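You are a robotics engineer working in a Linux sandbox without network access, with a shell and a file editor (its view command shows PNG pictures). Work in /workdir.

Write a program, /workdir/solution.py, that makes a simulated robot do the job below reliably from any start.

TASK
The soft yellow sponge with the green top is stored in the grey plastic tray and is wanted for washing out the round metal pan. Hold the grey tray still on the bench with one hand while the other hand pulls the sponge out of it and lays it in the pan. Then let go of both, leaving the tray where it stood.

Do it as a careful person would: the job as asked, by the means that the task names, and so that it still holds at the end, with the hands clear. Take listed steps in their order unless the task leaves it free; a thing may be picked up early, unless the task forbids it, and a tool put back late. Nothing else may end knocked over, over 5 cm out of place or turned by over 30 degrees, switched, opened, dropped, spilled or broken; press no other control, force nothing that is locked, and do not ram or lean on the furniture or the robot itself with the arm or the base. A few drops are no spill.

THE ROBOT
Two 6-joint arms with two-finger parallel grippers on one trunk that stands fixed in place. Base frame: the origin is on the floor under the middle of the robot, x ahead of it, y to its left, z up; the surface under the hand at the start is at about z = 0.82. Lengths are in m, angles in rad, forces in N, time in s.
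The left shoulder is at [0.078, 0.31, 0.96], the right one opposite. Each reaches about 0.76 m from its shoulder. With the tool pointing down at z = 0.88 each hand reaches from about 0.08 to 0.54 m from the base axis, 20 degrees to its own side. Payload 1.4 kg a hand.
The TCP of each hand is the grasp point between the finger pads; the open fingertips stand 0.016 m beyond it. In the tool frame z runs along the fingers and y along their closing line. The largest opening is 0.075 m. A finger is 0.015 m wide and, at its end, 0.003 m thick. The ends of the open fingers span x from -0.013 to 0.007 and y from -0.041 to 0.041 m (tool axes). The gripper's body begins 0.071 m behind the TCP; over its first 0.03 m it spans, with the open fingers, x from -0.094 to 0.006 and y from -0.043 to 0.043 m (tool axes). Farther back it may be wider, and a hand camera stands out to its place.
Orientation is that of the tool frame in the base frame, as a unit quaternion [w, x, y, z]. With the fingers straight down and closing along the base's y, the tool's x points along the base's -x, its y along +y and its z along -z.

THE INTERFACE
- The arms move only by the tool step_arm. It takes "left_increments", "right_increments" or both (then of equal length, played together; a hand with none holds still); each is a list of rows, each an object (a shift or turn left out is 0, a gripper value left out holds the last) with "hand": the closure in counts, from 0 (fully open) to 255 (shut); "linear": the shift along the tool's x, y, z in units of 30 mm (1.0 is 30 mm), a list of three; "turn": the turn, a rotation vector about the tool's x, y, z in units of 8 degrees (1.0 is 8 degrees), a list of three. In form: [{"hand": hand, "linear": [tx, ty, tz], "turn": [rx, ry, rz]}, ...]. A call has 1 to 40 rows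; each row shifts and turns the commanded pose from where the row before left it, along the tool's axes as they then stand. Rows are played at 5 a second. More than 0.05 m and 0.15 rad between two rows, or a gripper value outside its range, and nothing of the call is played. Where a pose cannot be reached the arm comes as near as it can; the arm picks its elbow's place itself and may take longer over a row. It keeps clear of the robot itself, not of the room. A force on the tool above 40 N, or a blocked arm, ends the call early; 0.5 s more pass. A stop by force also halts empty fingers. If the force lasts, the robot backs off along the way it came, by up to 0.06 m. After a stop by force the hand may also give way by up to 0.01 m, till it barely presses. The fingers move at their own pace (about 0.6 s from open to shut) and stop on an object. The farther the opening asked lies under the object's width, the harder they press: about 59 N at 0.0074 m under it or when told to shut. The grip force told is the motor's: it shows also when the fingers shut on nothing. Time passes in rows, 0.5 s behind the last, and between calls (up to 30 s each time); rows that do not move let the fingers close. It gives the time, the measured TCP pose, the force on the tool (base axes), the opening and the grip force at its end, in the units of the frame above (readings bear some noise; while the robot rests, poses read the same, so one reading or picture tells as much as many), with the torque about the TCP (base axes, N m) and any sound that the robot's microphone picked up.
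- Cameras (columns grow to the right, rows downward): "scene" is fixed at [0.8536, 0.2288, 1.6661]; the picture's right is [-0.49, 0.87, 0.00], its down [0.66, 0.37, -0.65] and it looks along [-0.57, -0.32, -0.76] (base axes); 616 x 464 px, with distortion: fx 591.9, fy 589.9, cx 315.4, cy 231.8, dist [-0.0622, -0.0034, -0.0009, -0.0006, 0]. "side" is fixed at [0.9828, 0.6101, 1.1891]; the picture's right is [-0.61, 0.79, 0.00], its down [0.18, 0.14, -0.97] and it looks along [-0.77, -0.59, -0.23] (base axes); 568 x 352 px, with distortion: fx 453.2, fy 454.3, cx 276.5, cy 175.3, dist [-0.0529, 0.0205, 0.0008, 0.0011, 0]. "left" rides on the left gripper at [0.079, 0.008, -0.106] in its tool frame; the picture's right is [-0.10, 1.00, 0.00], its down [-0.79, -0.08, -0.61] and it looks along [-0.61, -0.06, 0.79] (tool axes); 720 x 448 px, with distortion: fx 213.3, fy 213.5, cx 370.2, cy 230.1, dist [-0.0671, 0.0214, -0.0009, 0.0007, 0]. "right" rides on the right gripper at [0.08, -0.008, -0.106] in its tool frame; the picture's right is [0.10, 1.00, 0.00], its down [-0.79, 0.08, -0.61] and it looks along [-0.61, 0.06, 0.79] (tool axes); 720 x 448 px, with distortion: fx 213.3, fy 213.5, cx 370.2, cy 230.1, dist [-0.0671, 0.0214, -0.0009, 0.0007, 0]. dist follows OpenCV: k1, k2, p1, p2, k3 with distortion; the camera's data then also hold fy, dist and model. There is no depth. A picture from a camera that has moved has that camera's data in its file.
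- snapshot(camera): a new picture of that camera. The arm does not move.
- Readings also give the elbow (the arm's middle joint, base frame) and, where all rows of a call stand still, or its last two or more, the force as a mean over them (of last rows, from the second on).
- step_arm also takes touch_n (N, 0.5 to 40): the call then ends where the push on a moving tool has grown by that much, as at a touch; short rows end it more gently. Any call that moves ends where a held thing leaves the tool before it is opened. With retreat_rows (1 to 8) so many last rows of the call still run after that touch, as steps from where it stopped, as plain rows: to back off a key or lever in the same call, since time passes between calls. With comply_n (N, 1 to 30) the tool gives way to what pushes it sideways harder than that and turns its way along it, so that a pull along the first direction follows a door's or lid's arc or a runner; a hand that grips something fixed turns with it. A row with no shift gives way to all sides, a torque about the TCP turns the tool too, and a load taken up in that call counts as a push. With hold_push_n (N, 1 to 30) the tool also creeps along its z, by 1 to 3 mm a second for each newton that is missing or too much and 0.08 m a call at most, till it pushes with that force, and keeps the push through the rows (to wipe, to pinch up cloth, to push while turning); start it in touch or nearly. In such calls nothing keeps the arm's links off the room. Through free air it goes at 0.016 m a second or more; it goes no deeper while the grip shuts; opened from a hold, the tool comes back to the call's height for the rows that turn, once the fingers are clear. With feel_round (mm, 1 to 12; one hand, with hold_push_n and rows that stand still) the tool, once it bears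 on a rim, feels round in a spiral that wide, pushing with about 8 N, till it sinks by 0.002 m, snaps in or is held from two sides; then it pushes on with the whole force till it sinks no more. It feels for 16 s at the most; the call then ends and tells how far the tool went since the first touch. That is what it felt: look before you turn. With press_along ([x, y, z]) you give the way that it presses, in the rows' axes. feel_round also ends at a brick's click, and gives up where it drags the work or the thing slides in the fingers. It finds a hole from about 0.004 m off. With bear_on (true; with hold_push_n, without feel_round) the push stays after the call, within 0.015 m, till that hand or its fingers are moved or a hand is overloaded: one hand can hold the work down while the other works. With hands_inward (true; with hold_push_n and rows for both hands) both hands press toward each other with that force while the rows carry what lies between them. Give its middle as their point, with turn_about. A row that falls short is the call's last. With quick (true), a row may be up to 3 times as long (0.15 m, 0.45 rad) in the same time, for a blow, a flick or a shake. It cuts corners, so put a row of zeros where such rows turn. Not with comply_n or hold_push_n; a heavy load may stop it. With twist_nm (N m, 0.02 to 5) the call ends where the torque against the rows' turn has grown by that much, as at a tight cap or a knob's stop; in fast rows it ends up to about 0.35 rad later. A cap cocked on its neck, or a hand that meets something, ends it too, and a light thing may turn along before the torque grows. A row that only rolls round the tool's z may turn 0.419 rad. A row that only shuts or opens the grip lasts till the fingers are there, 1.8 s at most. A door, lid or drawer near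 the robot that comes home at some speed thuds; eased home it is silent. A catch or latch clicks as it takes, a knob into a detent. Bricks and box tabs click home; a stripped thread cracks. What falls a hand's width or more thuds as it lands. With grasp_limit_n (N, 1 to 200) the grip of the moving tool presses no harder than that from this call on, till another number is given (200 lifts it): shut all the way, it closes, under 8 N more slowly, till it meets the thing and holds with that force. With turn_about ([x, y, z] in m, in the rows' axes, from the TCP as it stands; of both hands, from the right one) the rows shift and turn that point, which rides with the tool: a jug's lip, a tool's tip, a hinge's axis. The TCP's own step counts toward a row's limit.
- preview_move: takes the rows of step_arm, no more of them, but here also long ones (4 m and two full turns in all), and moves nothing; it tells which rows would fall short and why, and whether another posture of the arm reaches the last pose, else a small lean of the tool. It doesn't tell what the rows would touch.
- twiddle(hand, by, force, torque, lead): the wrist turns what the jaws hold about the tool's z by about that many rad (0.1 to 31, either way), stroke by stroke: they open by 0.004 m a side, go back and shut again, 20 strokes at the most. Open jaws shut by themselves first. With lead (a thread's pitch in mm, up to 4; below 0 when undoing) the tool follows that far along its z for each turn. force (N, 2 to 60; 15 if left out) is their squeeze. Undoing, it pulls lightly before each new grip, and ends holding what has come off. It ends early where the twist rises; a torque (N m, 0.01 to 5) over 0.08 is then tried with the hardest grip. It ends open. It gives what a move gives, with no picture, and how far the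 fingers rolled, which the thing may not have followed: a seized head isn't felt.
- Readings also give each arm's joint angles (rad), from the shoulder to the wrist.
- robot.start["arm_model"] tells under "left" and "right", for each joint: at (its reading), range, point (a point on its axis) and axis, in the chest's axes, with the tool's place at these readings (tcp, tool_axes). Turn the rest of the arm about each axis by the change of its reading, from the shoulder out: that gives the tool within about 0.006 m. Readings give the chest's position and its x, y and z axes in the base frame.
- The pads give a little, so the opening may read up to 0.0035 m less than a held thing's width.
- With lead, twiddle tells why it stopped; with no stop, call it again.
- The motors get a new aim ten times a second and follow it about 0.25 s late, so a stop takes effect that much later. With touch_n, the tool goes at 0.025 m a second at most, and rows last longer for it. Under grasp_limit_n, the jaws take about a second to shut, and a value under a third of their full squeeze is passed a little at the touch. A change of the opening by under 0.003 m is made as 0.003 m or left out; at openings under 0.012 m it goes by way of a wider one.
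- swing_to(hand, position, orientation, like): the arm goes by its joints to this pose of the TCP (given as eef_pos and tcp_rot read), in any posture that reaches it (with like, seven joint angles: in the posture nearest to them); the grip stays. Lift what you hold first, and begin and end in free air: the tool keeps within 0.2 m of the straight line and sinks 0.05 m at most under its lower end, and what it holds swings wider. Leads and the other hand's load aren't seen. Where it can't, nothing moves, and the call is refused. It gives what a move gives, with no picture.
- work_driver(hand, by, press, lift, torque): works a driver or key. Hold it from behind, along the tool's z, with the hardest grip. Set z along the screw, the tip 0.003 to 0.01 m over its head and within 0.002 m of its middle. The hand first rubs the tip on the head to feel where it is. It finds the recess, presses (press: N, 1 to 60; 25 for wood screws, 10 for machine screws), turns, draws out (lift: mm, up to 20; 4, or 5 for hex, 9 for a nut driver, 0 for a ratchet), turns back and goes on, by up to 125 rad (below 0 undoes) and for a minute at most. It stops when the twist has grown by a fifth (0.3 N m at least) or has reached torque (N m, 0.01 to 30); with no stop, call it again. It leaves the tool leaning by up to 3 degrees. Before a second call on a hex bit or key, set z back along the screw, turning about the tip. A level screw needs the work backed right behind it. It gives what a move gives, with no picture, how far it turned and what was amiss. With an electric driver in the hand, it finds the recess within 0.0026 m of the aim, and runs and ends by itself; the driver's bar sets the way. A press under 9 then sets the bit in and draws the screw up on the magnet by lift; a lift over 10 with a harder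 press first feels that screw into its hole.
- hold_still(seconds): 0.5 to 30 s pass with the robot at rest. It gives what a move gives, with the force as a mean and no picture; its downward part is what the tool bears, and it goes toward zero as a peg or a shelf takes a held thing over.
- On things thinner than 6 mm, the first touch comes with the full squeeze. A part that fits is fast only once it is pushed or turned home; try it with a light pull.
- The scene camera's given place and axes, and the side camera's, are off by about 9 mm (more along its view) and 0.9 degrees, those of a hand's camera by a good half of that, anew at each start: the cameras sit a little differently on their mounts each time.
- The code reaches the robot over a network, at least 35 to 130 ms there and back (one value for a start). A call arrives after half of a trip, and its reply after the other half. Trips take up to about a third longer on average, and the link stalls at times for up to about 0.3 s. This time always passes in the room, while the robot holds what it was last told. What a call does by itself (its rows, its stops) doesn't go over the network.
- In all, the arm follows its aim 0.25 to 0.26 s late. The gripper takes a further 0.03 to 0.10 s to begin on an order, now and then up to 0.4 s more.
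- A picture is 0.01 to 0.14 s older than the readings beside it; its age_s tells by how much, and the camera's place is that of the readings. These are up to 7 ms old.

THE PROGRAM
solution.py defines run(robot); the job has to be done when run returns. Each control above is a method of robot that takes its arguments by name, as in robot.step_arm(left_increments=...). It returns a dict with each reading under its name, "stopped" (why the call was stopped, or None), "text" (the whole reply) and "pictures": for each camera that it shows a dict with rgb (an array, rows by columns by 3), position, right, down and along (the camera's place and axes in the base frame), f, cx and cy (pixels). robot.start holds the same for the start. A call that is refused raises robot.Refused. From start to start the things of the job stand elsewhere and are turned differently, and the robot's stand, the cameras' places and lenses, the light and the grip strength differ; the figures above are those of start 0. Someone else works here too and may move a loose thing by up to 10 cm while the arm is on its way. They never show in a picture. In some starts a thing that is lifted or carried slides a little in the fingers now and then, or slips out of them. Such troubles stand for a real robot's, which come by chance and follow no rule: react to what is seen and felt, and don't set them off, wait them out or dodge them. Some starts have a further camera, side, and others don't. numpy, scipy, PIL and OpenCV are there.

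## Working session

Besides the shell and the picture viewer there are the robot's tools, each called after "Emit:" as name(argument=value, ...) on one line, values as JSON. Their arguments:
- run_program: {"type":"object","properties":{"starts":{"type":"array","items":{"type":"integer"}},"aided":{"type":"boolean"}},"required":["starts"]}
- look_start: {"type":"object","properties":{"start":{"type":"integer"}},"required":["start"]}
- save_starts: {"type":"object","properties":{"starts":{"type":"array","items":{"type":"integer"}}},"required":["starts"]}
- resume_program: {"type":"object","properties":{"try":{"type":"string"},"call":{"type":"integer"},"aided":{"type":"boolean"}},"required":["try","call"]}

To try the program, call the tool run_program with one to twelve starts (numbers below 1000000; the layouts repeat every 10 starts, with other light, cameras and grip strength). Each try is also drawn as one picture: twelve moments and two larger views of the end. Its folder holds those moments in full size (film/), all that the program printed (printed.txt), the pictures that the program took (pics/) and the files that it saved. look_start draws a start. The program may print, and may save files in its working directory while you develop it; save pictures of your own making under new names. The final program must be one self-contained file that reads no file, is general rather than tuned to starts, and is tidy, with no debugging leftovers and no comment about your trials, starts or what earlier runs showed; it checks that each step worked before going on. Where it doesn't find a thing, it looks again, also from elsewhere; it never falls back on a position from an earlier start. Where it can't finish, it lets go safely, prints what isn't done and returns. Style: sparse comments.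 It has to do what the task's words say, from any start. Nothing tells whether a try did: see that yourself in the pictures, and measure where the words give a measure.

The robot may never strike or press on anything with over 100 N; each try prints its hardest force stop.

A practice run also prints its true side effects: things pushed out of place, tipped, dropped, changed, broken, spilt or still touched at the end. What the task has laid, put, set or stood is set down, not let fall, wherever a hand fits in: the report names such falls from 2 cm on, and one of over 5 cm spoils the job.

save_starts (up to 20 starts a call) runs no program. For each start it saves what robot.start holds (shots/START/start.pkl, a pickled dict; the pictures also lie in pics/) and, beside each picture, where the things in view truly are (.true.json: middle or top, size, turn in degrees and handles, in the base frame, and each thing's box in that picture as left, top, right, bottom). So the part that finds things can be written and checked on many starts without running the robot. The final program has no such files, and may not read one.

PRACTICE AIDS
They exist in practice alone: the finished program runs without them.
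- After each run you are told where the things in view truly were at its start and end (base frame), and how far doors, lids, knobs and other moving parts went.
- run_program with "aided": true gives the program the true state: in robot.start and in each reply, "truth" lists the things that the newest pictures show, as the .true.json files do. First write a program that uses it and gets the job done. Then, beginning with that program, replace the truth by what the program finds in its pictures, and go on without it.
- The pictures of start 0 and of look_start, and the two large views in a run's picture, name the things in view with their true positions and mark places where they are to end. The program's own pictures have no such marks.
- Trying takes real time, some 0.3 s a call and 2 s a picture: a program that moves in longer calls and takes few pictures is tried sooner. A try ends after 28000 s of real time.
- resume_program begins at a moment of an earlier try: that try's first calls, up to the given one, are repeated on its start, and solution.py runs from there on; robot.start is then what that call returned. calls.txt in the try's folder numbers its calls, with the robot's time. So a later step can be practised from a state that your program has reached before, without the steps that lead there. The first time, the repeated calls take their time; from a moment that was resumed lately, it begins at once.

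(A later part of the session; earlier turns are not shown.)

```bash
cd /workdir; cat src/a_vision.py
```

```text
import itertools

import cv2
import numpy as np
from scipy.spatial import cKDTree
from scipy.spatial.transform import Rotation

BENCH = 0.82
TRAY = np.array([0.075, 0.055])
TRAY_RIM, TRAY_WALL, TRAY_FLOOR = 0.040, 0.003, 0.004
SPONGE = np.array([0.047, 0.0325])
SPONGE_HEIGHT, SPONGE_CORNER, SCOURER = 0.033, 0.008, 0.0075
PAN_RADIUS, PAN_RIM, PAN_FLOOR = 0.074, 0.050, 0.003
UP = np.array([0.0, 0.0, 1.0])
GREEN, PLAIN, LIGHT, FOAM = range(4)


def turn(vector):
    return Rotation.from_rotvec(vector).as_matrix()


def turn_between(a, b):
    return Rotation.from_matrix(b @ a.T).as_rotvec()


def wrap(angle, period=np.pi):
    return (angle + period / 2) % period - period / 2


class Pose:
    """A place and axes: of a hand its TCP, of a thing the middle of its underside."""

    def __init__(self, at, axes, score=0.0):
        self.at, self.axes, self.score = np.array(at, float), axes, score

    @property
    def yaw(self):
        return np.arctan2(self.axes[1, 0], self.axes[0, 0])

    def place(self, points):
        return np.asarray(points) @ self.axes.T + self.at

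    def local(self, points):
        return (np.asarray(points) - self.at) @ self.axes

    def carry(self, other):
        return Pose(self.place(other.at), self.axes @ other.axes)

    def relative(self, other):
        return Pose(self.local(other.at), self.axes.T @ other.axes)

    def moved(self, shift, rotation=(0, 0, 0)):
        return Pose(self.at + shift, turn(rotation) @ self.axes)

    def way_to(self, other):
        return other.at - self.at, turn_between(self.axes, other.axes)


ORIGIN = Pose(np.zeros(3), np.eye(3))


def level(x, y, z=BENCH, yaw=0.0):
    return Pose([x, y, z], turn(UP * yaw))


def apart(a, b):
    """How far the rim of a thing of the tray's size has gone between two poses."""
    shift, rotation = a.way_to(b)
    return np.linalg.norm(shift) + TRAY[0] * np.linalg.norm(rotation)


class View:
    """A picture with its lens, and maps of how green, how grey, how light and how sponge-coloured it is."""

    def __init__(self, picture):
        self.eye = np.array(picture["position"], float)
        self.axes = Rotation.from_matrix([picture[k] for k in ("right", "down", "along")]).as_matrix()
        self.focal = np.array([picture["f"], picture.get("fy", picture["f"])])
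        self.centre = np.array([picture["cx"], picture["cy"]])
        self.dist = np.array(picture.get("dist", np.zeros(5)), float)
        self.rgb = cv2.GaussianBlur(picture["rgb"].astype(np.float32), (0, 0), 0.8)
        r, g, b = np.log(self.rgb + 10).transpose(2, 0, 1)
        light = (r + g + b) / 3
        warm = (r - b > np.percentile(r - b, 65)) & (r > np.percentile(r, 55))
        gr, gb = g - r - np.median((g - r)[warm]), g - b - np.median((g - b)[warm])
        light -= np.median(light[warm])
        self.green = np.minimum(gr - 0.22, gb + 0.50)
        plain = np.clip((gr - gb) / 0.6, 0, 1) - 0.35 * np.clip(light, -1.2, 0)
        foam = np.clip((gr + 0.6 * gb - 0.04) / 0.2, 0, 1)
        self.cues = np.stack([np.clip(self.green / 0.3, 0, 1), plain, light, foam]).astype(np.float32)
        self.hidden = np.zeros(r.shape, np.uint8)

    def project(self, points):
        local = (np.asarray(points) - self.eye) @ self.axes.T
        depth = np.maximum(local[..., 2], 1e-3)
        x, y = np.clip(local[..., 0] / depth, -3, 3), np.clip(local[..., 1] / depth, -3, 3)
        k1, k2, p1, p2, k3 = self.dist
        r = x * x + y * y
        near = np.minimum(r, 4.0)
        gain = 1 + near * (k1 + near * (k2 + near * k3))
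        u = x * gain + 2 * p1 * x * y + p2 * (r + 2 * x * x)
        v = y * gain + 2 * p2 * x * y + p1 * (r + 2 * y * y)
        return np.stack([u, v], -1) * self.focal + self.centre

    def rays(self, pixels):
        lens = np.array([[self.focal[0], 0, self.centre[0]], [0, self.focal[1], self.centre[1]], [0, 0, 1]])
        flat = cv2.undistortPoints(np.asarray(pixels, float).reshape(-1, 1, 2), lens, self.dist)[:, 0]
        return np.c_[flat, np.ones(len(flat))] @ self.axes

    def on_plane(self, pixels, z):
        rays = self.rays(pixels)
        return self.eye + rays * ((z - self.eye[2]) / np.minimum(rays[:, 2:], -1e-3))

    def visible(self, pixels):
        h, w = self.hidden.shape
        u, v = np.rint(pixels[..., 0]).astype(int), np.rint(pixels[..., 1]).astype(int)
        inside = (u > 1) & (u < w - 2) & (v > 1) & (v < h - 2)
        return inside & (self.hidden[np.clip(v, 0, h - 1), np.clip(u, 0, w - 1)] == 0)

    def sample(self, cue, pixels):
        _, h, w = self.cues.shape
        u, v = np.clip(pixels[..., 0], 0, w - 1.001), np.clip(pixels[..., 1], 0, h - 1.001)
        i, j = v.astype(int), u.astype(int)
        a, b, c = v - i, u - j, self.cues
        return ((1 - a) * ((1 - b) * c[cue, i, j] + b * c[cue, i, j + 1])
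                + a * ((1 - b) * c[cue, i + 1, j] + b * c[cue, i + 1, j + 1]))

    def hide(self, corners, margin=3):
        hull = cv2.convexHull(np.rint(self.project(corners)).astype(np.int32))
        cv2.fillConvexPoly(self.hidden, hull, 1)
        cv2.polylines(self.hidden, [hull], True, 1, 2 * margin)


def outline(half, corner, spacing):
    """Points and outward normals round a rectangle with rounded corners."""
    points, normals = [], []
    for k in range(4):
        axes = turn(UP * k * np.pi / 2)
        a, b = (half[k % 2] - corner, half[1 - k % 2] - corner)
        n = int(round(2 * b / spacing))
        for s in ((np.arange(n) + 0.5) / max(n, 1) * 2 - 1) * b:
            points.append(axes @ [a + corner, s, 0])
            normals.append(axes[:, 0])
        n = int(round(corner * np.pi / 2 / spacing))
        for s in (np.arange(n) + 0.5) / max(n, 1) * np.pi / 2:
            normal = np.array([np.cos(s), np.sin(s), 0])
            points.append(axes @ ([a, b, 0] + corner * normal))
            normals.append(axes @ normal)
    return np.array(points), np.array(normals)


# A model lists the edges seen from an eye in the thing's frame: points, directions along
# the edges, directions across them in which the cue falls, and the cue.

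def edges(points, normals, cue):
    return points, np.cross(UP, normals), normals, np.full(len(points), cue)


def facing(points, normals, eye):
    return np.sum(normals * (eye - points), axis=1) > 0


SPONGE_OUTLINE = outline(SPONGE, SPONGE_CORNER, 0.004)
TRAY_OUTLINE = outline(TRAY, 0.0, 0.006)
TRAY_INLINE = outline(TRAY - TRAY_WALL, 0.0, 0.008)
PAN_OUTLINE = outline([PAN_RADIUS] * 2, PAN_RADIUS, 0.005)
SPONGE_MIDDLE = SPONGE_HEIGHT / 2 * UP
SPONGE_LAYERS = np.array([outline(SPONGE, SPONGE_CORNER, 0.006)[0] + z * UP
                          for z in (0, SPONGE_HEIGHT - SCOURER, SPONGE_HEIGHT)])
SPONGE_HULL = np.vstack(SPONGE_LAYERS[::2])


def sponge_model(eye):
    points, normals = SPONGE_OUTLINE
    drop = SCOURER * facing(points, normals, eye)
    return edges(points + np.outer(SPONGE_HEIGHT - drop, UP), normals, GREEN)


def tumbled_model(eye):
    """The sponge seen from any side: its outline, and the line between green and yellow."""
    points, normals = SPONGE_OUTLINE
    front = facing(points, normals, eye)
    top, bottom = front != (eye[2] > SPONGE_HEIGHT), front != (eye[2] < 0)
    parts = [edges(points[top] + SPONGE_HEIGHT * UP, normals[top] + UP, GREEN),
             edges(points[bottom], normals[bottom] - UP, FOAM),
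             edges(points[front] + (SPONGE_HEIGHT - SCOURER) * UP, 0.01 * normals[front] - UP, GREEN)]
    for k in np.flatnonzero(front != np.roll(front, 1)):
        post = points[k] + np.outer(np.linspace(0.003, SPONGE_HEIGHT - 0.003, 7), UP)
        parts.append((post, np.tile(UP, (7, 1)), np.tile(normals[k], (7, 1)), np.full(7, FOAM)))
    return [np.concatenate(column) for column in zip(*parts)]


def ends_model(eye):
    """The two ends of the sponge, which keep their shape in a grip."""
    model = sponge_model(eye)
    return [column[np.abs(model[0][:, 0]) > SPONGE[0] - 0.012] for column in model]


def tray_model(eye):
    points, normals = TRAY_OUTLINE
    parts = [edges(points + np.outer(TRAY_RIM * ~facing(points, normals, eye), UP), normals, PLAIN),
             edges(TRAY_INLINE[0] + TRAY_RIM * UP, -TRAY_INLINE[1], LIGHT)]
    for sx, sy in itertools.product((-1, 1), repeat=2):
        end, side = sx * eye[0] > TRAY[0], sy * eye[1] > TRAY[1]
        if end != side:
            post = np.array([[sx * TRAY[0], sy * TRAY[1], z] for z in np.linspace(0.006, 0.034, 5)])
            across = [0, sy, 0] if end else [sx, 0, 0]
            parts.append((post, np.tile(UP, (5, 1)), np.tile(across, (5, 1)), np.full(5, PLAIN)))
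    return [np.concatenate(column) for column in zip(*parts)]


def stored_model(sponge):
    """The edges of a sponge at this pose in the tray that the tray's walls do not hide."""
    def model(eye):
        points, along, across, cue = sponge_model(sponge.local(eye))
        points = sponge.place(points)
        crossing = points + (eye - points) * (TRAY_RIM - points[:, 2:]) / (eye[2] - points[:, 2:])
        shown = np.all(np.abs(crossing[:, :2]) < TRAY - 1.5 * TRAY_WALL, axis=1)
        return points[shown], along[shown] @ sponge.axes.T, across[shown] @ sponge.axes.T, cue[shown]
    return model


def filled_model(sponge):
    return lambda eye: [np.concatenate(column) for column in zip(tray_model(eye), stored_model(sponge)(eye))]


def pan_model(eye):
    return edges(PAN_OUTLINE[0] + PAN_RIM * UP, PAN_OUTLINE[1], PLAIN)


def trace(view, thing, model, reach):
    """Looks across each model edge for the picture's edge, up to reach pixels away."""
    points, along, across, cue = model(thing.local(view.eye))
    pixels = view.project(thing.place(points))
    normals = (view.project(thing.place(points + 1e-4 * along)) - pixels) @ [[0, 1], [-1, 0]]
    normals /= np.linalg.norm(normals, axis=1, keepdims=True) + 1e-12
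    outward = view.project(thing.place(points + 1e-4 * across)) - pixels
    normals *= np.where(np.sum(normals * outward, axis=1, keepdims=True) < 0, -1, 1)
    steps = np.arange(-reach - 1, reach + 1.1, 0.5)
    lines = pixels[:, None] + steps[:, None] * normals[:, None]
    profile, clear = view.sample(cue[:, None], lines), view.visible(lines)
    fall = (profile[:, :-4] - profile[:, 4:]) * (clear[:, :-4] & clear[:, 4:])
    steps = steps[2:-2]
    best = np.argmax(fall * np.exp(-0.5 * (steps / reach) ** 2), axis=1)
    peak = np.maximum(fall, 0) ** 2 * (np.abs(steps - steps[best, None]) <= 1.5) + 1e-12
    offsets = peak @ steps / peak.sum(axis=1) * (fall.max(axis=1) > 0.02)
    seen = view.visible(pixels)
    strength = np.clip(fall[np.arange(len(best)), best] / 0.2, 0, 1) * seen
    return points, pixels, normals, offsets, strength, seen


def refine(view, model, guess, spread, reaches=(8, 6, 4, 3, 2, 2)):
    """Fits a pose to the edges; spread is the doubt in its three shifts and three turns."""
    def posed(change):
        return Pose(guess.at + change[:3], turn(change[3:]) @ guess.axes)

    change, spread = np.zeros(6), np.array(spread, float) + 1e-7
    for reach in reaches:
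        points, pixels, normals, offsets, strength, _ = trace(view, posed(change), model, reach)
        slopes = np.stack([np.sum((view.project(posed(change + d).place(points)) - pixels) * normals, axis=1)
                           for d in np.eye(6) * 1e-5], axis=1) / 1e-5
        step = np.zeros(6)
        for scale in (1.0, 0.5, 0.3):
            weight = 0.3 * strength ** 2 / (1 + ((offsets - slopes @ step) / (scale * reach)) ** 2) ** 2
            step = np.linalg.solve(slopes.T @ (weight[:, None] * slopes) + np.diag(spread ** -2),
                                   slopes.T @ (weight * offsets) - change / spread ** 2)
        change = change + step
    thing = posed(change)
    *_, offsets, strength, seen = trace(view, thing, model, 3)
    thing.score = np.sum(strength * (np.abs(offsets) < 1.5)) / max(seen.sum(), 0.45 * len(seen), 12)
    return thing


def sweep(view, model, guess, reach, yaws=(0.0,), heights=(0.0,), step=0.006, keep=3):
    """The best few poses of a coarse search round a guess."""
    span = np.arange(-reach, reach + 1e-9, step)
    shifts = np.array(list(itertools.product(span, span, heights)))
    found = []
    for yaw in yaws:
        thing = Pose(guess.at, turn(UP * yaw) @ guess.axes)
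        points, _, across, cue = (column[::2] for column in model(thing.local(view.eye)))
        across = across * np.where(cue == LIGHT, 0.5, 1.0)[:, None]
        inner, outer = (view.project(thing.place(points + s * step * across) + shifts[:, None]) for s in (-0.7, 0.7))
        seen = view.visible(inner) & view.visible(outer)
        fall = np.clip(view.sample(cue, inner) - view.sample(cue, outer), -0.2, 0.4) * seen
        scores = fall.sum(axis=1) / np.maximum(seen.sum(axis=1), 0.6 * len(points))
        found += [Pose(guess.at + shifts[i], thing.axes, scores[i]) for i in np.argsort(-scores)[:12 * keep]]
    best = []
    for thing in sorted(found, key=lambda t: -t.score):
        if all(np.linalg.norm(thing.at - t.at) > 2.5 * step or abs(wrap(thing.yaw - t.yaw)) > 0.3 for t in best):
            best.append(thing)
    return best[:keep]


def green_patches(view, z):
    """Level sponge poses, with their undersides at z, for the green patches of about its size."""
    mask = cv2.morphologyEx((view.green > 0.13).astype(np.uint8), cv2.MORPH_OPEN, np.ones((3, 3)))
    patches = []
    for contour in cv2.findContours(mask, cv2.RETR_EXTERNAL, cv2.CHAIN_APPROX_NONE)[0]:
        if cv2.contourArea(contour) < 150:
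            continue
        flat = view.on_plane(contour[:, 0], z + SPONGE_HEIGHT - SCOURER / 2)[:, :2].astype(np.float32)
        (x, y), (a, b), angle = cv2.minAreaRect(flat)
        if 0.04 < max(a, b) < 0.16 and 0.025 < min(a, b) < 0.11:
            patch = level(x, y, z, wrap(np.radians(angle + 90 * (b > a))))
            patch.size = np.array([max(a, b), min(a, b)])
            patches.append(patch)
    return patches


def greenness(view, sponge):
    """The share of the sponge's top that is an even green, which tells it from circuit boards."""
    grid = np.array(list(itertools.product(np.linspace(-0.85, 0.85, 17), np.linspace(-0.8, 0.8, 11)))) * SPONGE
    pixels = view.project(sponge.place(np.c_[grid, np.full(len(grid), SPONGE_HEIGHT)]))
    seen = view.visible(pixels)
    return np.sum((view.sample(GREEN, pixels) > 0.4) & seen) / max(seen.sum(), 40)


def overlap(view, sponge, blob):
    """How well the sponge's green and yellow, drawn at this pose, cover a blob of the picture."""
    pixels = np.rint(view.project(sponge.place(SPONGE_LAYERS))).astype(np.int32)
    layers = [(1, pixels[:2]), (2, pixels[1:])]
    drawn = np.zeros_like(view.hidden)
    for label, layer in layers[::1 if sponge.local(view.eye)[2] > SPONGE_HEIGHT - SCOURER else -1]:
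        cv2.fillConvexPoly(drawn, cv2.convexHull(layer.reshape(-1, 2)), label)
    (left, top), (right, bottom) = np.maximum(pixels.min(axis=(0, 1)), 0), np.maximum(pixels.max(axis=(0, 1)), 0) + 1
    box = np.s_[top:bottom, left:right]
    drawn, (green, _, _, foam) = drawn[box] * (1 - view.hidden[box]), view.cues[(..., *box)]
    matched = green[drawn == 2].sum() + (foam * (1 - green))[drawn == 1].sum()
    return matched / (np.count_nonzero(blob) + np.count_nonzero(drawn[~blob[box]]) + 1)


def foam_blobs(view):
    """Sponge-coloured blobs of about the sponge's size within reach: a mask and the middle pixel of each."""
    mask = cv2.morphologyEx(((view.cues[FOAM] > 0.7) & (view.hidden == 0)).astype(np.uint8), cv2.MORPH_OPEN, np.ones((5, 5)))
    count, labels, stats, middles = cv2.connectedComponentsWithStats(mask)
    for k in range(1, count):
        x, y, z = view.on_plane(middles[k], BENCH + 0.025)[0]
        area = stats[k, cv2.CC_STAT_AREA] * (([x, y, z] - view.eye) @ view.axes[2] / view.focal[0]) ** 2
        if 0.001 < area < 0.02 and 0.2 < x < 0.62 and abs(y) < 0.6:
            yield labels == k, middles[k]


FINGER_TIP, FINGER_FRONT, OPEN = 0.016, 0.006, 0.075
FINGER_Z = [0.016, 0.0, -0.020, -0.035, -0.047]
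FINGER_BACK = [-0.008, -0.021, -0.040, -0.061, -0.096]
FINGER_THICKNESS = [0.003, 0.0055, 0.011, 0.018, 0.025]


def finger_section(z):
    """The x of a finger's back and its thickness at this z of the tool frame."""
    depth = -np.array(FINGER_Z)
    return np.interp(-z, depth, FINGER_BACK), np.interp(-z, depth, FINGER_THICKNESS)


# The open fingers' outline as their camera sees it: z, and the y of the inner and the outer edge.
FINGER_OUTLINE = np.array([[-0.026, 0.0403, 0.0501], [-0.013, 0.0390, 0.0446],
                           [0.0, 0.0382, 0.0422], [0.013, 0.0382, 0.0399]])


def fingers_model(eye):
    z = np.linspace(0.013, -0.026, 20)
    inner, outer = (np.interp(z, FINGER_OUTLINE[:, 0], FINGER_OUTLINE[:, k]) for k in (1, 2))
    parts = []
    for side in (-1, 1):
        for x, y, inward in ((finger_section(z)[0], inner, side), (FINGER_FRONT + 0 * z, outer, -side)):
            points = np.c_[x, side * y, z]
            parts.append((points, np.gradient(points, axis=0) * 400, np.tile([0, inward, 0], (len(z), 1))))
        tip = np.array([[0.0047, side * (OPEN / 2 + 0.0015), FINGER_TIP]] * 6)
        parts.append((tip, np.tile([0, 1, 0], (6, 1)), np.tile(-UP, (6, 1))))
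    points, along, across = (np.concatenate(column) for column in zip(*parts))
    return points, along, across, np.full(len(points), LIGHT)


def best(poses):
    return max(poses, key=lambda pose: pose.score, default=ORIGIN)
```

```bash
cd /workdir; cat src/b_robot.py src/c_job.py
```

```text
def tool(heading, tilt, roll=0.0):
    """Tool axes with the fingers down, then swung ahead by tilt and to the left by roll (degrees)."""
    return Rotation.from_euler("ZXY", [heading, *np.radians([roll, -tilt])]).as_matrix() @ np.diag([-1.0, 1, -1])


def way_out(pose):
    """The shift, for each metre of height, that draws a hand up along its fingers' faces."""
    side = pose.axes[:, 1]
    rise = UP - side[2] * side
    return rise / rise[2] + 0.2 * np.cross(side, UP)


def block(*spans):
    axes = (np.linspace(a, b, int((b - a) / 0.009) + 2) for a, b in spans)
    grid = np.stack(np.meshgrid(*axes, indexing="ij"), -1)
    shell = np.ones(grid.shape[:3], bool)
    shell[1:-1, 1:-1, 1:-1] = False
    return grid[shell]


def tube(a, b, radius):
    u, v = np.linalg.svd([np.subtract(b, a)])[2][1:]
    ring = radius * np.array([np.cos(t) * u + np.sin(t) * v for t in np.arange(14) * np.pi / 7])
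    return np.vstack([ring + middle for middle in np.linspace(a, b, int(np.linalg.norm(np.subtract(b, a)) / 0.012) + 2)])


def finger(opening, side):
    slices = []
    for z in np.linspace(FINGER_TIP, -0.056, 13):
        back, thickness = finger_section(z)
        slices += [[x, side * (opening / 2 + y), z]
                   for x in np.linspace(back, FINGER_FRONT, int(-back / 0.008) + 2) for y in (0, thickness)]
    return np.array(slices)


def fingers(opening):
    return np.vstack([finger(opening, 1), finger(opening, -1)])


WRIST = np.array([-0.044, 0.0, -0.166])
PLATE = block((-0.096, 0.006), (-0.043, 0.043), (-0.080, -0.057))
BODY = [PLATE, block((-0.096, -0.070), (-0.016, 0.016), (-0.105, -0.080)),
        tube((-0.044, 0, -0.080), (-0.044, 0, -0.200), 0.030),
        tube((-0.015, 0, -0.125), (0.075, 0, -0.125), 0.008)]


class Arm:
    """The kinematics of one arm, in the frame of its readings."""

    def __init__(self, start, side):
        model = start["arm_model"][side]
        chest = Pose(start["chest position"], np.array(start["chest axes"]).T)
        self.used = np.linalg.norm(model["axis"], axis=1) > 0.5
        self.home, self.range, points, axes = (np.array(model[k])[self.used] for k in ("at", "range", "point", "axis"))
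        self.range[2, 0] = 0.5  # the elbow stays bent
        self.points, self.axes = chest.place(points), axes @ chest.axes.T
        self.axes /= np.linalg.norm(self.axes, axis=1, keepdims=True)
        self.tcp = Pose(chest.place(model["tcp"]),
                        Rotation.from_matrix(chest.axes @ np.array(model["tool_axes"]).T).as_matrix())

    def chain(self, joints):
        link, points, axes = Pose(np.zeros(3), np.eye(3)), [], []
        for point, axis, swing in zip(self.points, self.axes, turn(self.axes * (joints - self.home)[:, None])):
            points.append(link.place(point))
            axes.append(link.axes @ axis)
            link = link.carry(Pose(point - swing @ point, swing))
        return link.carry(self.tcp), np.array(points), np.array(axes)

    def solve(self, goal, joints, margin=0.0):
        """The joint angles that come nearest to a pose, and by how much they miss it."""
        for _ in range(25):
            pose, points, axes = self.chain(joints)
            shift, rotation = pose.way_to(goal)
            miss = np.r_[shift, 0.2 * rotation]
            if np.linalg.norm(miss) < 5e-5:
                break
            slopes = np.vstack([np.cross(axes, pose.at - points).T, 0.2 * axes.T])
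            step = slopes.T @ np.linalg.solve(slopes @ slopes.T + 1e-4 * np.eye(6), miss)
            joints = np.clip(joints + step * min(1, 0.5 / np.abs(step).max()), *(self.range + [margin, -margin]).T)
        return joints, np.linalg.norm(miss)

    def links(self, joints):
        pose, points, axes = self.chain(joints)
        wrist = pose.place(WRIST)
        outward = (points[4] - wrist) / np.linalg.norm(points[4] - wrist)
        return np.vstack([tube(wrist + 0.03 * outward, wrist + 0.095 * outward, 0.033),
                          tube(points[3] - 0.04 * axes[3], points[3] + 0.04 * axes[3], 0.033),
                          tube(points[3], points[2], 0.03)])


class Setback(Exception):
    """A step did not work; it may be tried again."""


class NoRoom(Setback):
    """The hands cannot reach their places together."""


class Hand:
    """Moves one hand. Its poses are the readings, corrected by what its camera has seen."""

    LAG = np.array([3, 12, 8.5, 6.5, 6.5, 4]) * 1e-3

    def __init__(self, robot, side, state):
        self.robot, self.side, self.state = robot, side, state
        self.sign = 1 if side == "left" else -1
        self.arm = Arm(robot.start, side)
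        self.shift, self.lean = np.zeros(3), np.eye(3)
        self.aim, self.sense, self.bias = self.reading, np.zeros(6), np.zeros(6)
        camera = block((0.070, 0.100), (-0.012, 0.012), (-0.138, -0.106)) + [0, 0.008 * self.sign, 0]
        self.body = BODY + [camera]
        self.mount_camera(View(robot.start["pictures"][side]))

    def mount_camera(self, view):
        """Finds where the camera really sits on the hand, from its picture of the open fingers."""
        hand = self.reading
        guesses = sweep(view, fingers_model, hand, 0.018, heights=np.arange(-6, 7) * 0.003, step=0.003, keep=4)
        fit = best(refine(view, fingers_model, guess, [0.004] * 3 + [0.007] * 3, (4, 3, 2, 2)) for guess in guesses)
        self.camera = (fit if fit.score > 0.5 else hand).relative(Pose(view.eye, view.axes.T))

    @property
    def reading(self):
        w, x, y, z = self.state[self.side + "_tcp_rot"]
        return Pose(self.state[self.side + "_eef_pos"], Rotation.from_quat([x, y, z, w]).as_matrix())

    @property
    def pose(self):
        reading = self.reading
        return Pose(reading.at + self.shift, self.lean @ reading.axes)

    @property
    def joints(self):
        return np.array(self.state[self.side + "_joint angles"])[self.arm.used]

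    @property
    def opening(self):
        return self.state[self.side + "_grip_width"]

    @property
    def squeeze(self):
        return self.state[self.side + "_grip_force"]

    def as_read(self, pose):
        return Pose(pose.at - self.shift, self.lean.T @ pose.axes)

    def correct(self, seen, true):
        """Corrects the hand's pose so that a thing seen at one pose stands at the other."""
        pose, reading = true.carry(seen.relative(self.pose)), self.reading
        self.shift, self.lean = pose.at - reading.at, pose.axes @ reading.axes.T

    def posture(self, pose):
        """Joint angles for a pose, or None if it is near the end of the arm's reach."""
        joints, miss = self.arm.solve(self.as_read(pose), self.arm.home, margin=0.06)
        return joints if miss < 0.001 and joints[2] > 0.72 else None

    def shape(self, opening):
        return np.vstack([fingers(opening)] + self.body)

    def links(self, joints):
        reading = self.arm.chain(joints)[0]
        return Pose(reading.at + self.shift, self.lean @ reading.axes).place(reading.local(self.arm.links(joints)))

    def hide_in(self, view, own):
        parts = [finger(self.opening, 1), finger(self.opening, -1)] + ([PLATE] if own else self.body)
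        for part in parts:
            view.hide(self.pose.place(part), 4 if own else 8)

    def cloud(self):
        return np.vstack([self.pose.place(self.shape(self.opening)), self.links(self.joints)])

    def view(self):
        view = View(self.robot.snapshot(camera=self.side)["pictures"][self.side])
        self.register(view)
        self.hide_in(view, own=True)
        return view

    def register(self, view):
        camera = self.pose.carry(self.camera)
        view.eye, view.axes = camera.at, camera.axes.T

    def halt(self, why):
        self.aim, self.sense, self.bias = self.reading, np.zeros(6), np.zeros(6)
        raise Setback(f"the {self.side} hand {why}")

    def play(self, rows, **options):
        for first in range(0, len(rows), 40):
            try:
                self.state.update(self.robot.step_arm(**{self.side + "_increments": rows[first:first + 40]}, **options))
            except self.robot.Refused as refusal:
                self.halt(f"was refused a move: {refusal}")
            if self.state["stopped"]:
                self.halt(f"was stopped: {self.state['stopped']}")

    def grip(self, opening, force=200):
        self.play([{"hand": int(round(255 * (1 - opening / OPEN)))}] + [{}] * (8 if force < 200 else 2),
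                  grasp_limit_n=force)

    def move(self, *goals, pace=0.022, free=True):
        """Goes straight from pose to pose; each joint's aim leads it by what its friction holds it back."""
        pose = self.reading
        joints = turned = self.arm.solve(pose, self.joints)[0]
        rows = []
        for goal in map(self.as_read, goals):
            shift, rotation = pose.way_to(goal)
            count = int(max(np.linalg.norm(shift) / pace, np.linalg.norm(rotation) / (4 * pace))) + 1
            for part in np.arange(1, count + 1) / count:
                joints = self.arm.solve(pose.moved(part * shift, part * rotation), joints)[0]
                moving = np.abs(joints - turned) > 0.002
                self.sense = np.where(moving, np.sign(joints - turned), self.sense)
                turned = np.where(moving, joints, turned)
                aim = joints + self.bias + self.sense * self.LAG
                rows += self.rows_to(self.arm.chain(aim)[0])
            pose = goal
        self.play(rows + [{}] * 2)
        if apart(self.reading, self.arm.chain(joints)[0]) > 0.04:
            self.halt("has fallen short")
        if free:
            self.bias += np.clip(joints - self.arm.solve(self.reading, joints)[0], -0.012, 0.012)

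    def rows_to(self, aim):
        shift, rotation = self.aim.way_to(aim)
        count = int(max(np.linalg.norm(shift) / 0.045, np.linalg.norm(rotation) / 0.14)) + 1
        rows = []
        for _ in range(count):
            rows.append({"linear": (shift @ self.aim.axes / count / 0.03).tolist(),
                         "turn": (np.degrees(rotation) @ self.aim.axes / count / 8).tolist()})
            self.aim = self.aim.moved(shift / count, rotation / count)
        return rows

    def miss(self, goal):
        shift, rotation = self.pose.way_to(goal)
        return max(np.linalg.norm(shift), 0.1 * np.linalg.norm(rotation))

    def come_down(self, goal, above):
        """Lines up over a goal, then goes down to it slowly."""
        start = goal.moved(above)
        for _ in range(4):
            if self.miss(start) > 0.0015:
                self.move(start, pace=0.012)
        self.move(goal, pace=0.008, free=False)
        if self.miss(goal) > 0.012:
            raise Setback(f"the {self.side} hand has not got down to its place")

    def rise(self, height):
        """Draws the fingers out from round a thing, and lifts the hand to this height over the bench."""
        pose = self.pose
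        missing = BENCH + height - pose.at[2]
        if missing > 0.004:
            out = pose.moved(way_out(pose) * min(missing, 0.036))
            self.move(out, out.moved(np.array([0, 0.25 * self.sign, 1]) * max(missing - 0.036, 0)), pace=0.012)


def slab_gap(points, middle, half):
    over = np.abs(points - middle) - half
    return np.min(np.linalg.norm(np.maximum(over, 0), axis=1) + np.minimum(over.max(axis=1), 0))


WALL_NORMALS = np.array([[1.0, 0, 0], [0, 1, 0], [-1, 0, 0], [0, -1, 0]])
WALL_LINE = np.r_[TRAY - TRAY_WALL / 2, 0]


def tray_gap(points, tray, but=None, padded=False):
    """The gap to the tray's walls; padded, they are thick on the side away from the lowest point."""
    local = tray.local(points)
    inside = np.all(np.abs(local[np.argmin(local[:, 2]), :2]) < TRAY)
    padding = 0.01 * padded
    return min(slab_gap(local, normal * (WALL_LINE + (padding if inside else -padding)) + UP * TRAY_RIM / 2,
                        np.where(normal, padding, WALL_LINE) + [TRAY_WALL / 2, TRAY_WALL / 2, TRAY_RIM / 2])
               for wall, normal in enumerate(WALL_NORMALS) if wall != but)


def sponge_gap(points, sponge):
    return slab_gap(sponge.local(points), SPONGE_MIDDLE, np.r_[SPONGE, SPONGE_HEIGHT / 2])


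def pan_gap(points, pan):
    x, y, z = (points - pan.at).T
    wall = np.interp(z, [0, PAN_RIM], [PAN_RADIUS - 0.006, PAN_RADIUS - 0.001])
    return np.min(np.hypot(np.hypot(x, y) - wall, np.maximum(z - PAN_RIM, 0))) - 0.001


def tips_at(x, y, z, axes, opening):
    """The pose over a point at which the lowest fingertip is at height z."""
    return Pose([x, y, z - (fingers(opening) @ axes.T)[:, 2].min()], axes)


PINCH_OPENING, PINCH_DEPTH, PINCH_FORCE = 0.021, 0.015, 12
GRASP_DEPTH, GRASP_FORCE, CARRY_HEIGHT = 0.025, 7, 0.068
OFF_CENTRE = (-0.006, 0, 0.006)


class Option:
    """A hand's pose for a step, the shifts that lead out from it, and the room that the arm takes up there."""

    def __init__(self, pose, exits, cloud, merit):
        self.pose, self.exits, self.cloud, self.merit = pose, exits, cloud, merit


def reachable(hand, pose, exits, opening, merit):
    postures = []
    for shift in [0] + exits:
        postures.append(hand.posture(pose.moved(shift)))
        if postures[-1] is None:
            return []
    merit += 0.015 * min(min(joints[2] for joints in postures), 1.0)
    return [Option(pose, exits, np.vstack([pose.place(hand.shape(opening)), hand.links(postures[0])]), merit)]


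def pinches(hand, tray, sponge, pan):
    """Ways to take the tray by one of its walls."""
    options, shape = [], hand.shape(PINCH_OPENING)
    for (wall, normal), way, spot, tilt in itertools.product(enumerate(WALL_NORMALS), (1, -1), (-1, 1), (15, 35, 48, 56)):
        along = way * np.cross(UP, normal)
        point = tray.place(normal * WALL_LINE + spot * along * (WALL_LINE - 0.026))
        axes = tool(np.arctan2(*(tray.axes @ along)[1::-1]), tilt)
        pose = tips_at(*point[:2], BENCH + TRAY_RIM - PINCH_DEPTH, axes, PINCH_OPENING)
        points = pose.place(shape)
        gap = min(tray_gap(points, tray, but=wall), sponge_gap(points, sponge) + 0.004,
                  pan_gap(points, pan) - 0.01, points[:, 2].min() - BENCH - 0.008)
        if gap > 0.002:
            options += reachable(hand, pose, [0.03 * UP, 0.08 * UP], TRAY_WALL, 0.5 * min(gap, 0.008))
    return options


def upper_faces(sponge):
    """The sponge's faces that look up and fit between the fingers, as poses, each with its half length."""
    for axes in Rotation.create_group("O").as_matrix():
        half = np.abs(axes.T) @ np.r_[SPONGE, SPONGE_HEIGHT / 2]
        face = sponge.carry(Pose(SPONGE_MIDDLE + half[2] * axes[:, 2], axes))
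        if half[1] < OPEN / 2 and face.axes[2, 2] > 0.6 and face.axes[0, 0] > -0.5:
            yield face, half[0]


def grasps(hand, tray, sponge, pan):
    """Ways to take the sponge that leave room to lay it in the pan."""
    options, shape = [], hand.shape(OPEN)
    for (face, length), offset, tilt in itertools.product(
            upper_faces(sponge), (-0.02, -0.01, 0, 0.01, 0.02), (8, 15, 22, 29, 36, 44)):
        laid = tips_at(offset, 0, PAN_FLOOR + SPONGE_HEIGHT - GRASP_DEPTH, tool(0, tilt), OPEN)
        room = max(pan_gap(laid.place(shape) + [ahead, 0, 0], ORIGIN) - abs(ahead) / 3 for ahead in OFF_CENTRE)
        if room < 0.002 or abs(offset) > length - 0.015:
            continue
        for roll in (0, -5 * hand.sign, -9 * hand.sign) if face.axes[2, 2] > 0.97 else (-16, -8, 0, 8, 16):
            middle = face.carry(tips_at(offset, 0, -GRASP_DEPTH, tool(0, tilt, roll), OPEN))
            points, fits = middle.place(shape), []
            points = points[points[:, 2] < max(BENCH + PAN_RIM, points[:, 2].min()) + 0.015]
            for aside, higher in itertools.product((-0.003, 0, 0.003), (0, 0.005, 0.010)):
                shift = face.axes @ [0, aside, higher]
                gap = min(tray_gap(points + shift, tray, padded=True), pan_gap(points + shift, pan),
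                          points[:, 2].min() + shift[2] - BENCH - 0.002)
                merit = min(2 * gap - 0.002, gap, 0.5 * gap + 0.002, 0.005) - 0.8 * abs(aside) - 0.3 * higher
                fits.append((merit, gap, middle.moved(shift)))
            merit, gap, pose = max(fits, key=lambda fit: fit[0])
            if gap > -0.002:
                rise = 0.036 * way_out(pose)
                merit = 2 * merit + min(room, 0.012) - 0.25 * abs(offset) - 1e-5 * roll ** 2
                merit += 0.02 * abs(face.axes[:, 2] @ sponge.axes[:, 2])
                options += reachable(hand, pose, [rise, rise + [0, 0.012 * hand.sign, 0.02]], OPEN, merit)
    return options


def lays(hand, held, pan):
    """Ways to lay the held sponge in the middle of the pan, as flat as the hand can."""
    fits, shape, hull = [], hand.shape(OPEN), held.place(SPONGE_HULL)
    for tilt, roll, ahead in itertools.product(range(0, 60, 4), (-40, -25, -15, -10, -5, 0, 5, 10, 15, 25, 40), OFF_CENTRE):
        axes = tool(0, tilt, roll)
        x, y, _ = axes @ held.place(SPONGE_MIDDLE)
        pose = Pose([ahead - x, -y, PAN_FLOOR - min((hull @ axes[2]).min(), (shape @ axes[2]).min() - 0.002)], axes)
        room = pan_gap(pose.place(shape), ORIGIN)
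        lean = np.degrees(np.arccos(min(abs(axes[2] @ held.axes[:, 2]), 1)))
        if room > 0:
            merit = 2 * min(room, 0.006) - abs(ahead) / 2 - 0.0005 * max(lean, 6) - 0.0001 * lean - 0.0002 * abs(roll)
            fits.append((merit, pose))
    options = []
    for merit, pose in sorted(fits, key=lambda fit: -fit[0]):
        for heading in (-0.7, -0.35, 0, 0.35, 0.7):
            turned = level(*pan.at, heading).carry(pose)
            rise = 0.036 * way_out(turned)
            options += reachable(hand, turned, [rise, CARRY_HEIGHT * UP], OPEN, merit - 0.01 * abs(heading))
        if len(options) > 15:
            break
    return options


def pair_up(holds, takes):
    """The options of the two hands that are best together, with the hands well apart."""
    pairs = []
    for hold in holds:
        tree = cKDTree(hold.cloud)
        for take in takes:
            swept = np.vstack([take.cloud + shift for shift in [0] + take.exits])
            gap = min(tree.query(swept, distance_upper_bound=0.025)[0].min(), 0.025)
            if gap > 0.006:
                pairs.append((gap + hold.merit + take.merit, gap, hold, take))
    if not pairs:
        raise NoRoom("there is no room for both hands")
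    return max(pairs, key=lambda pair: pair[0])[1:]
```

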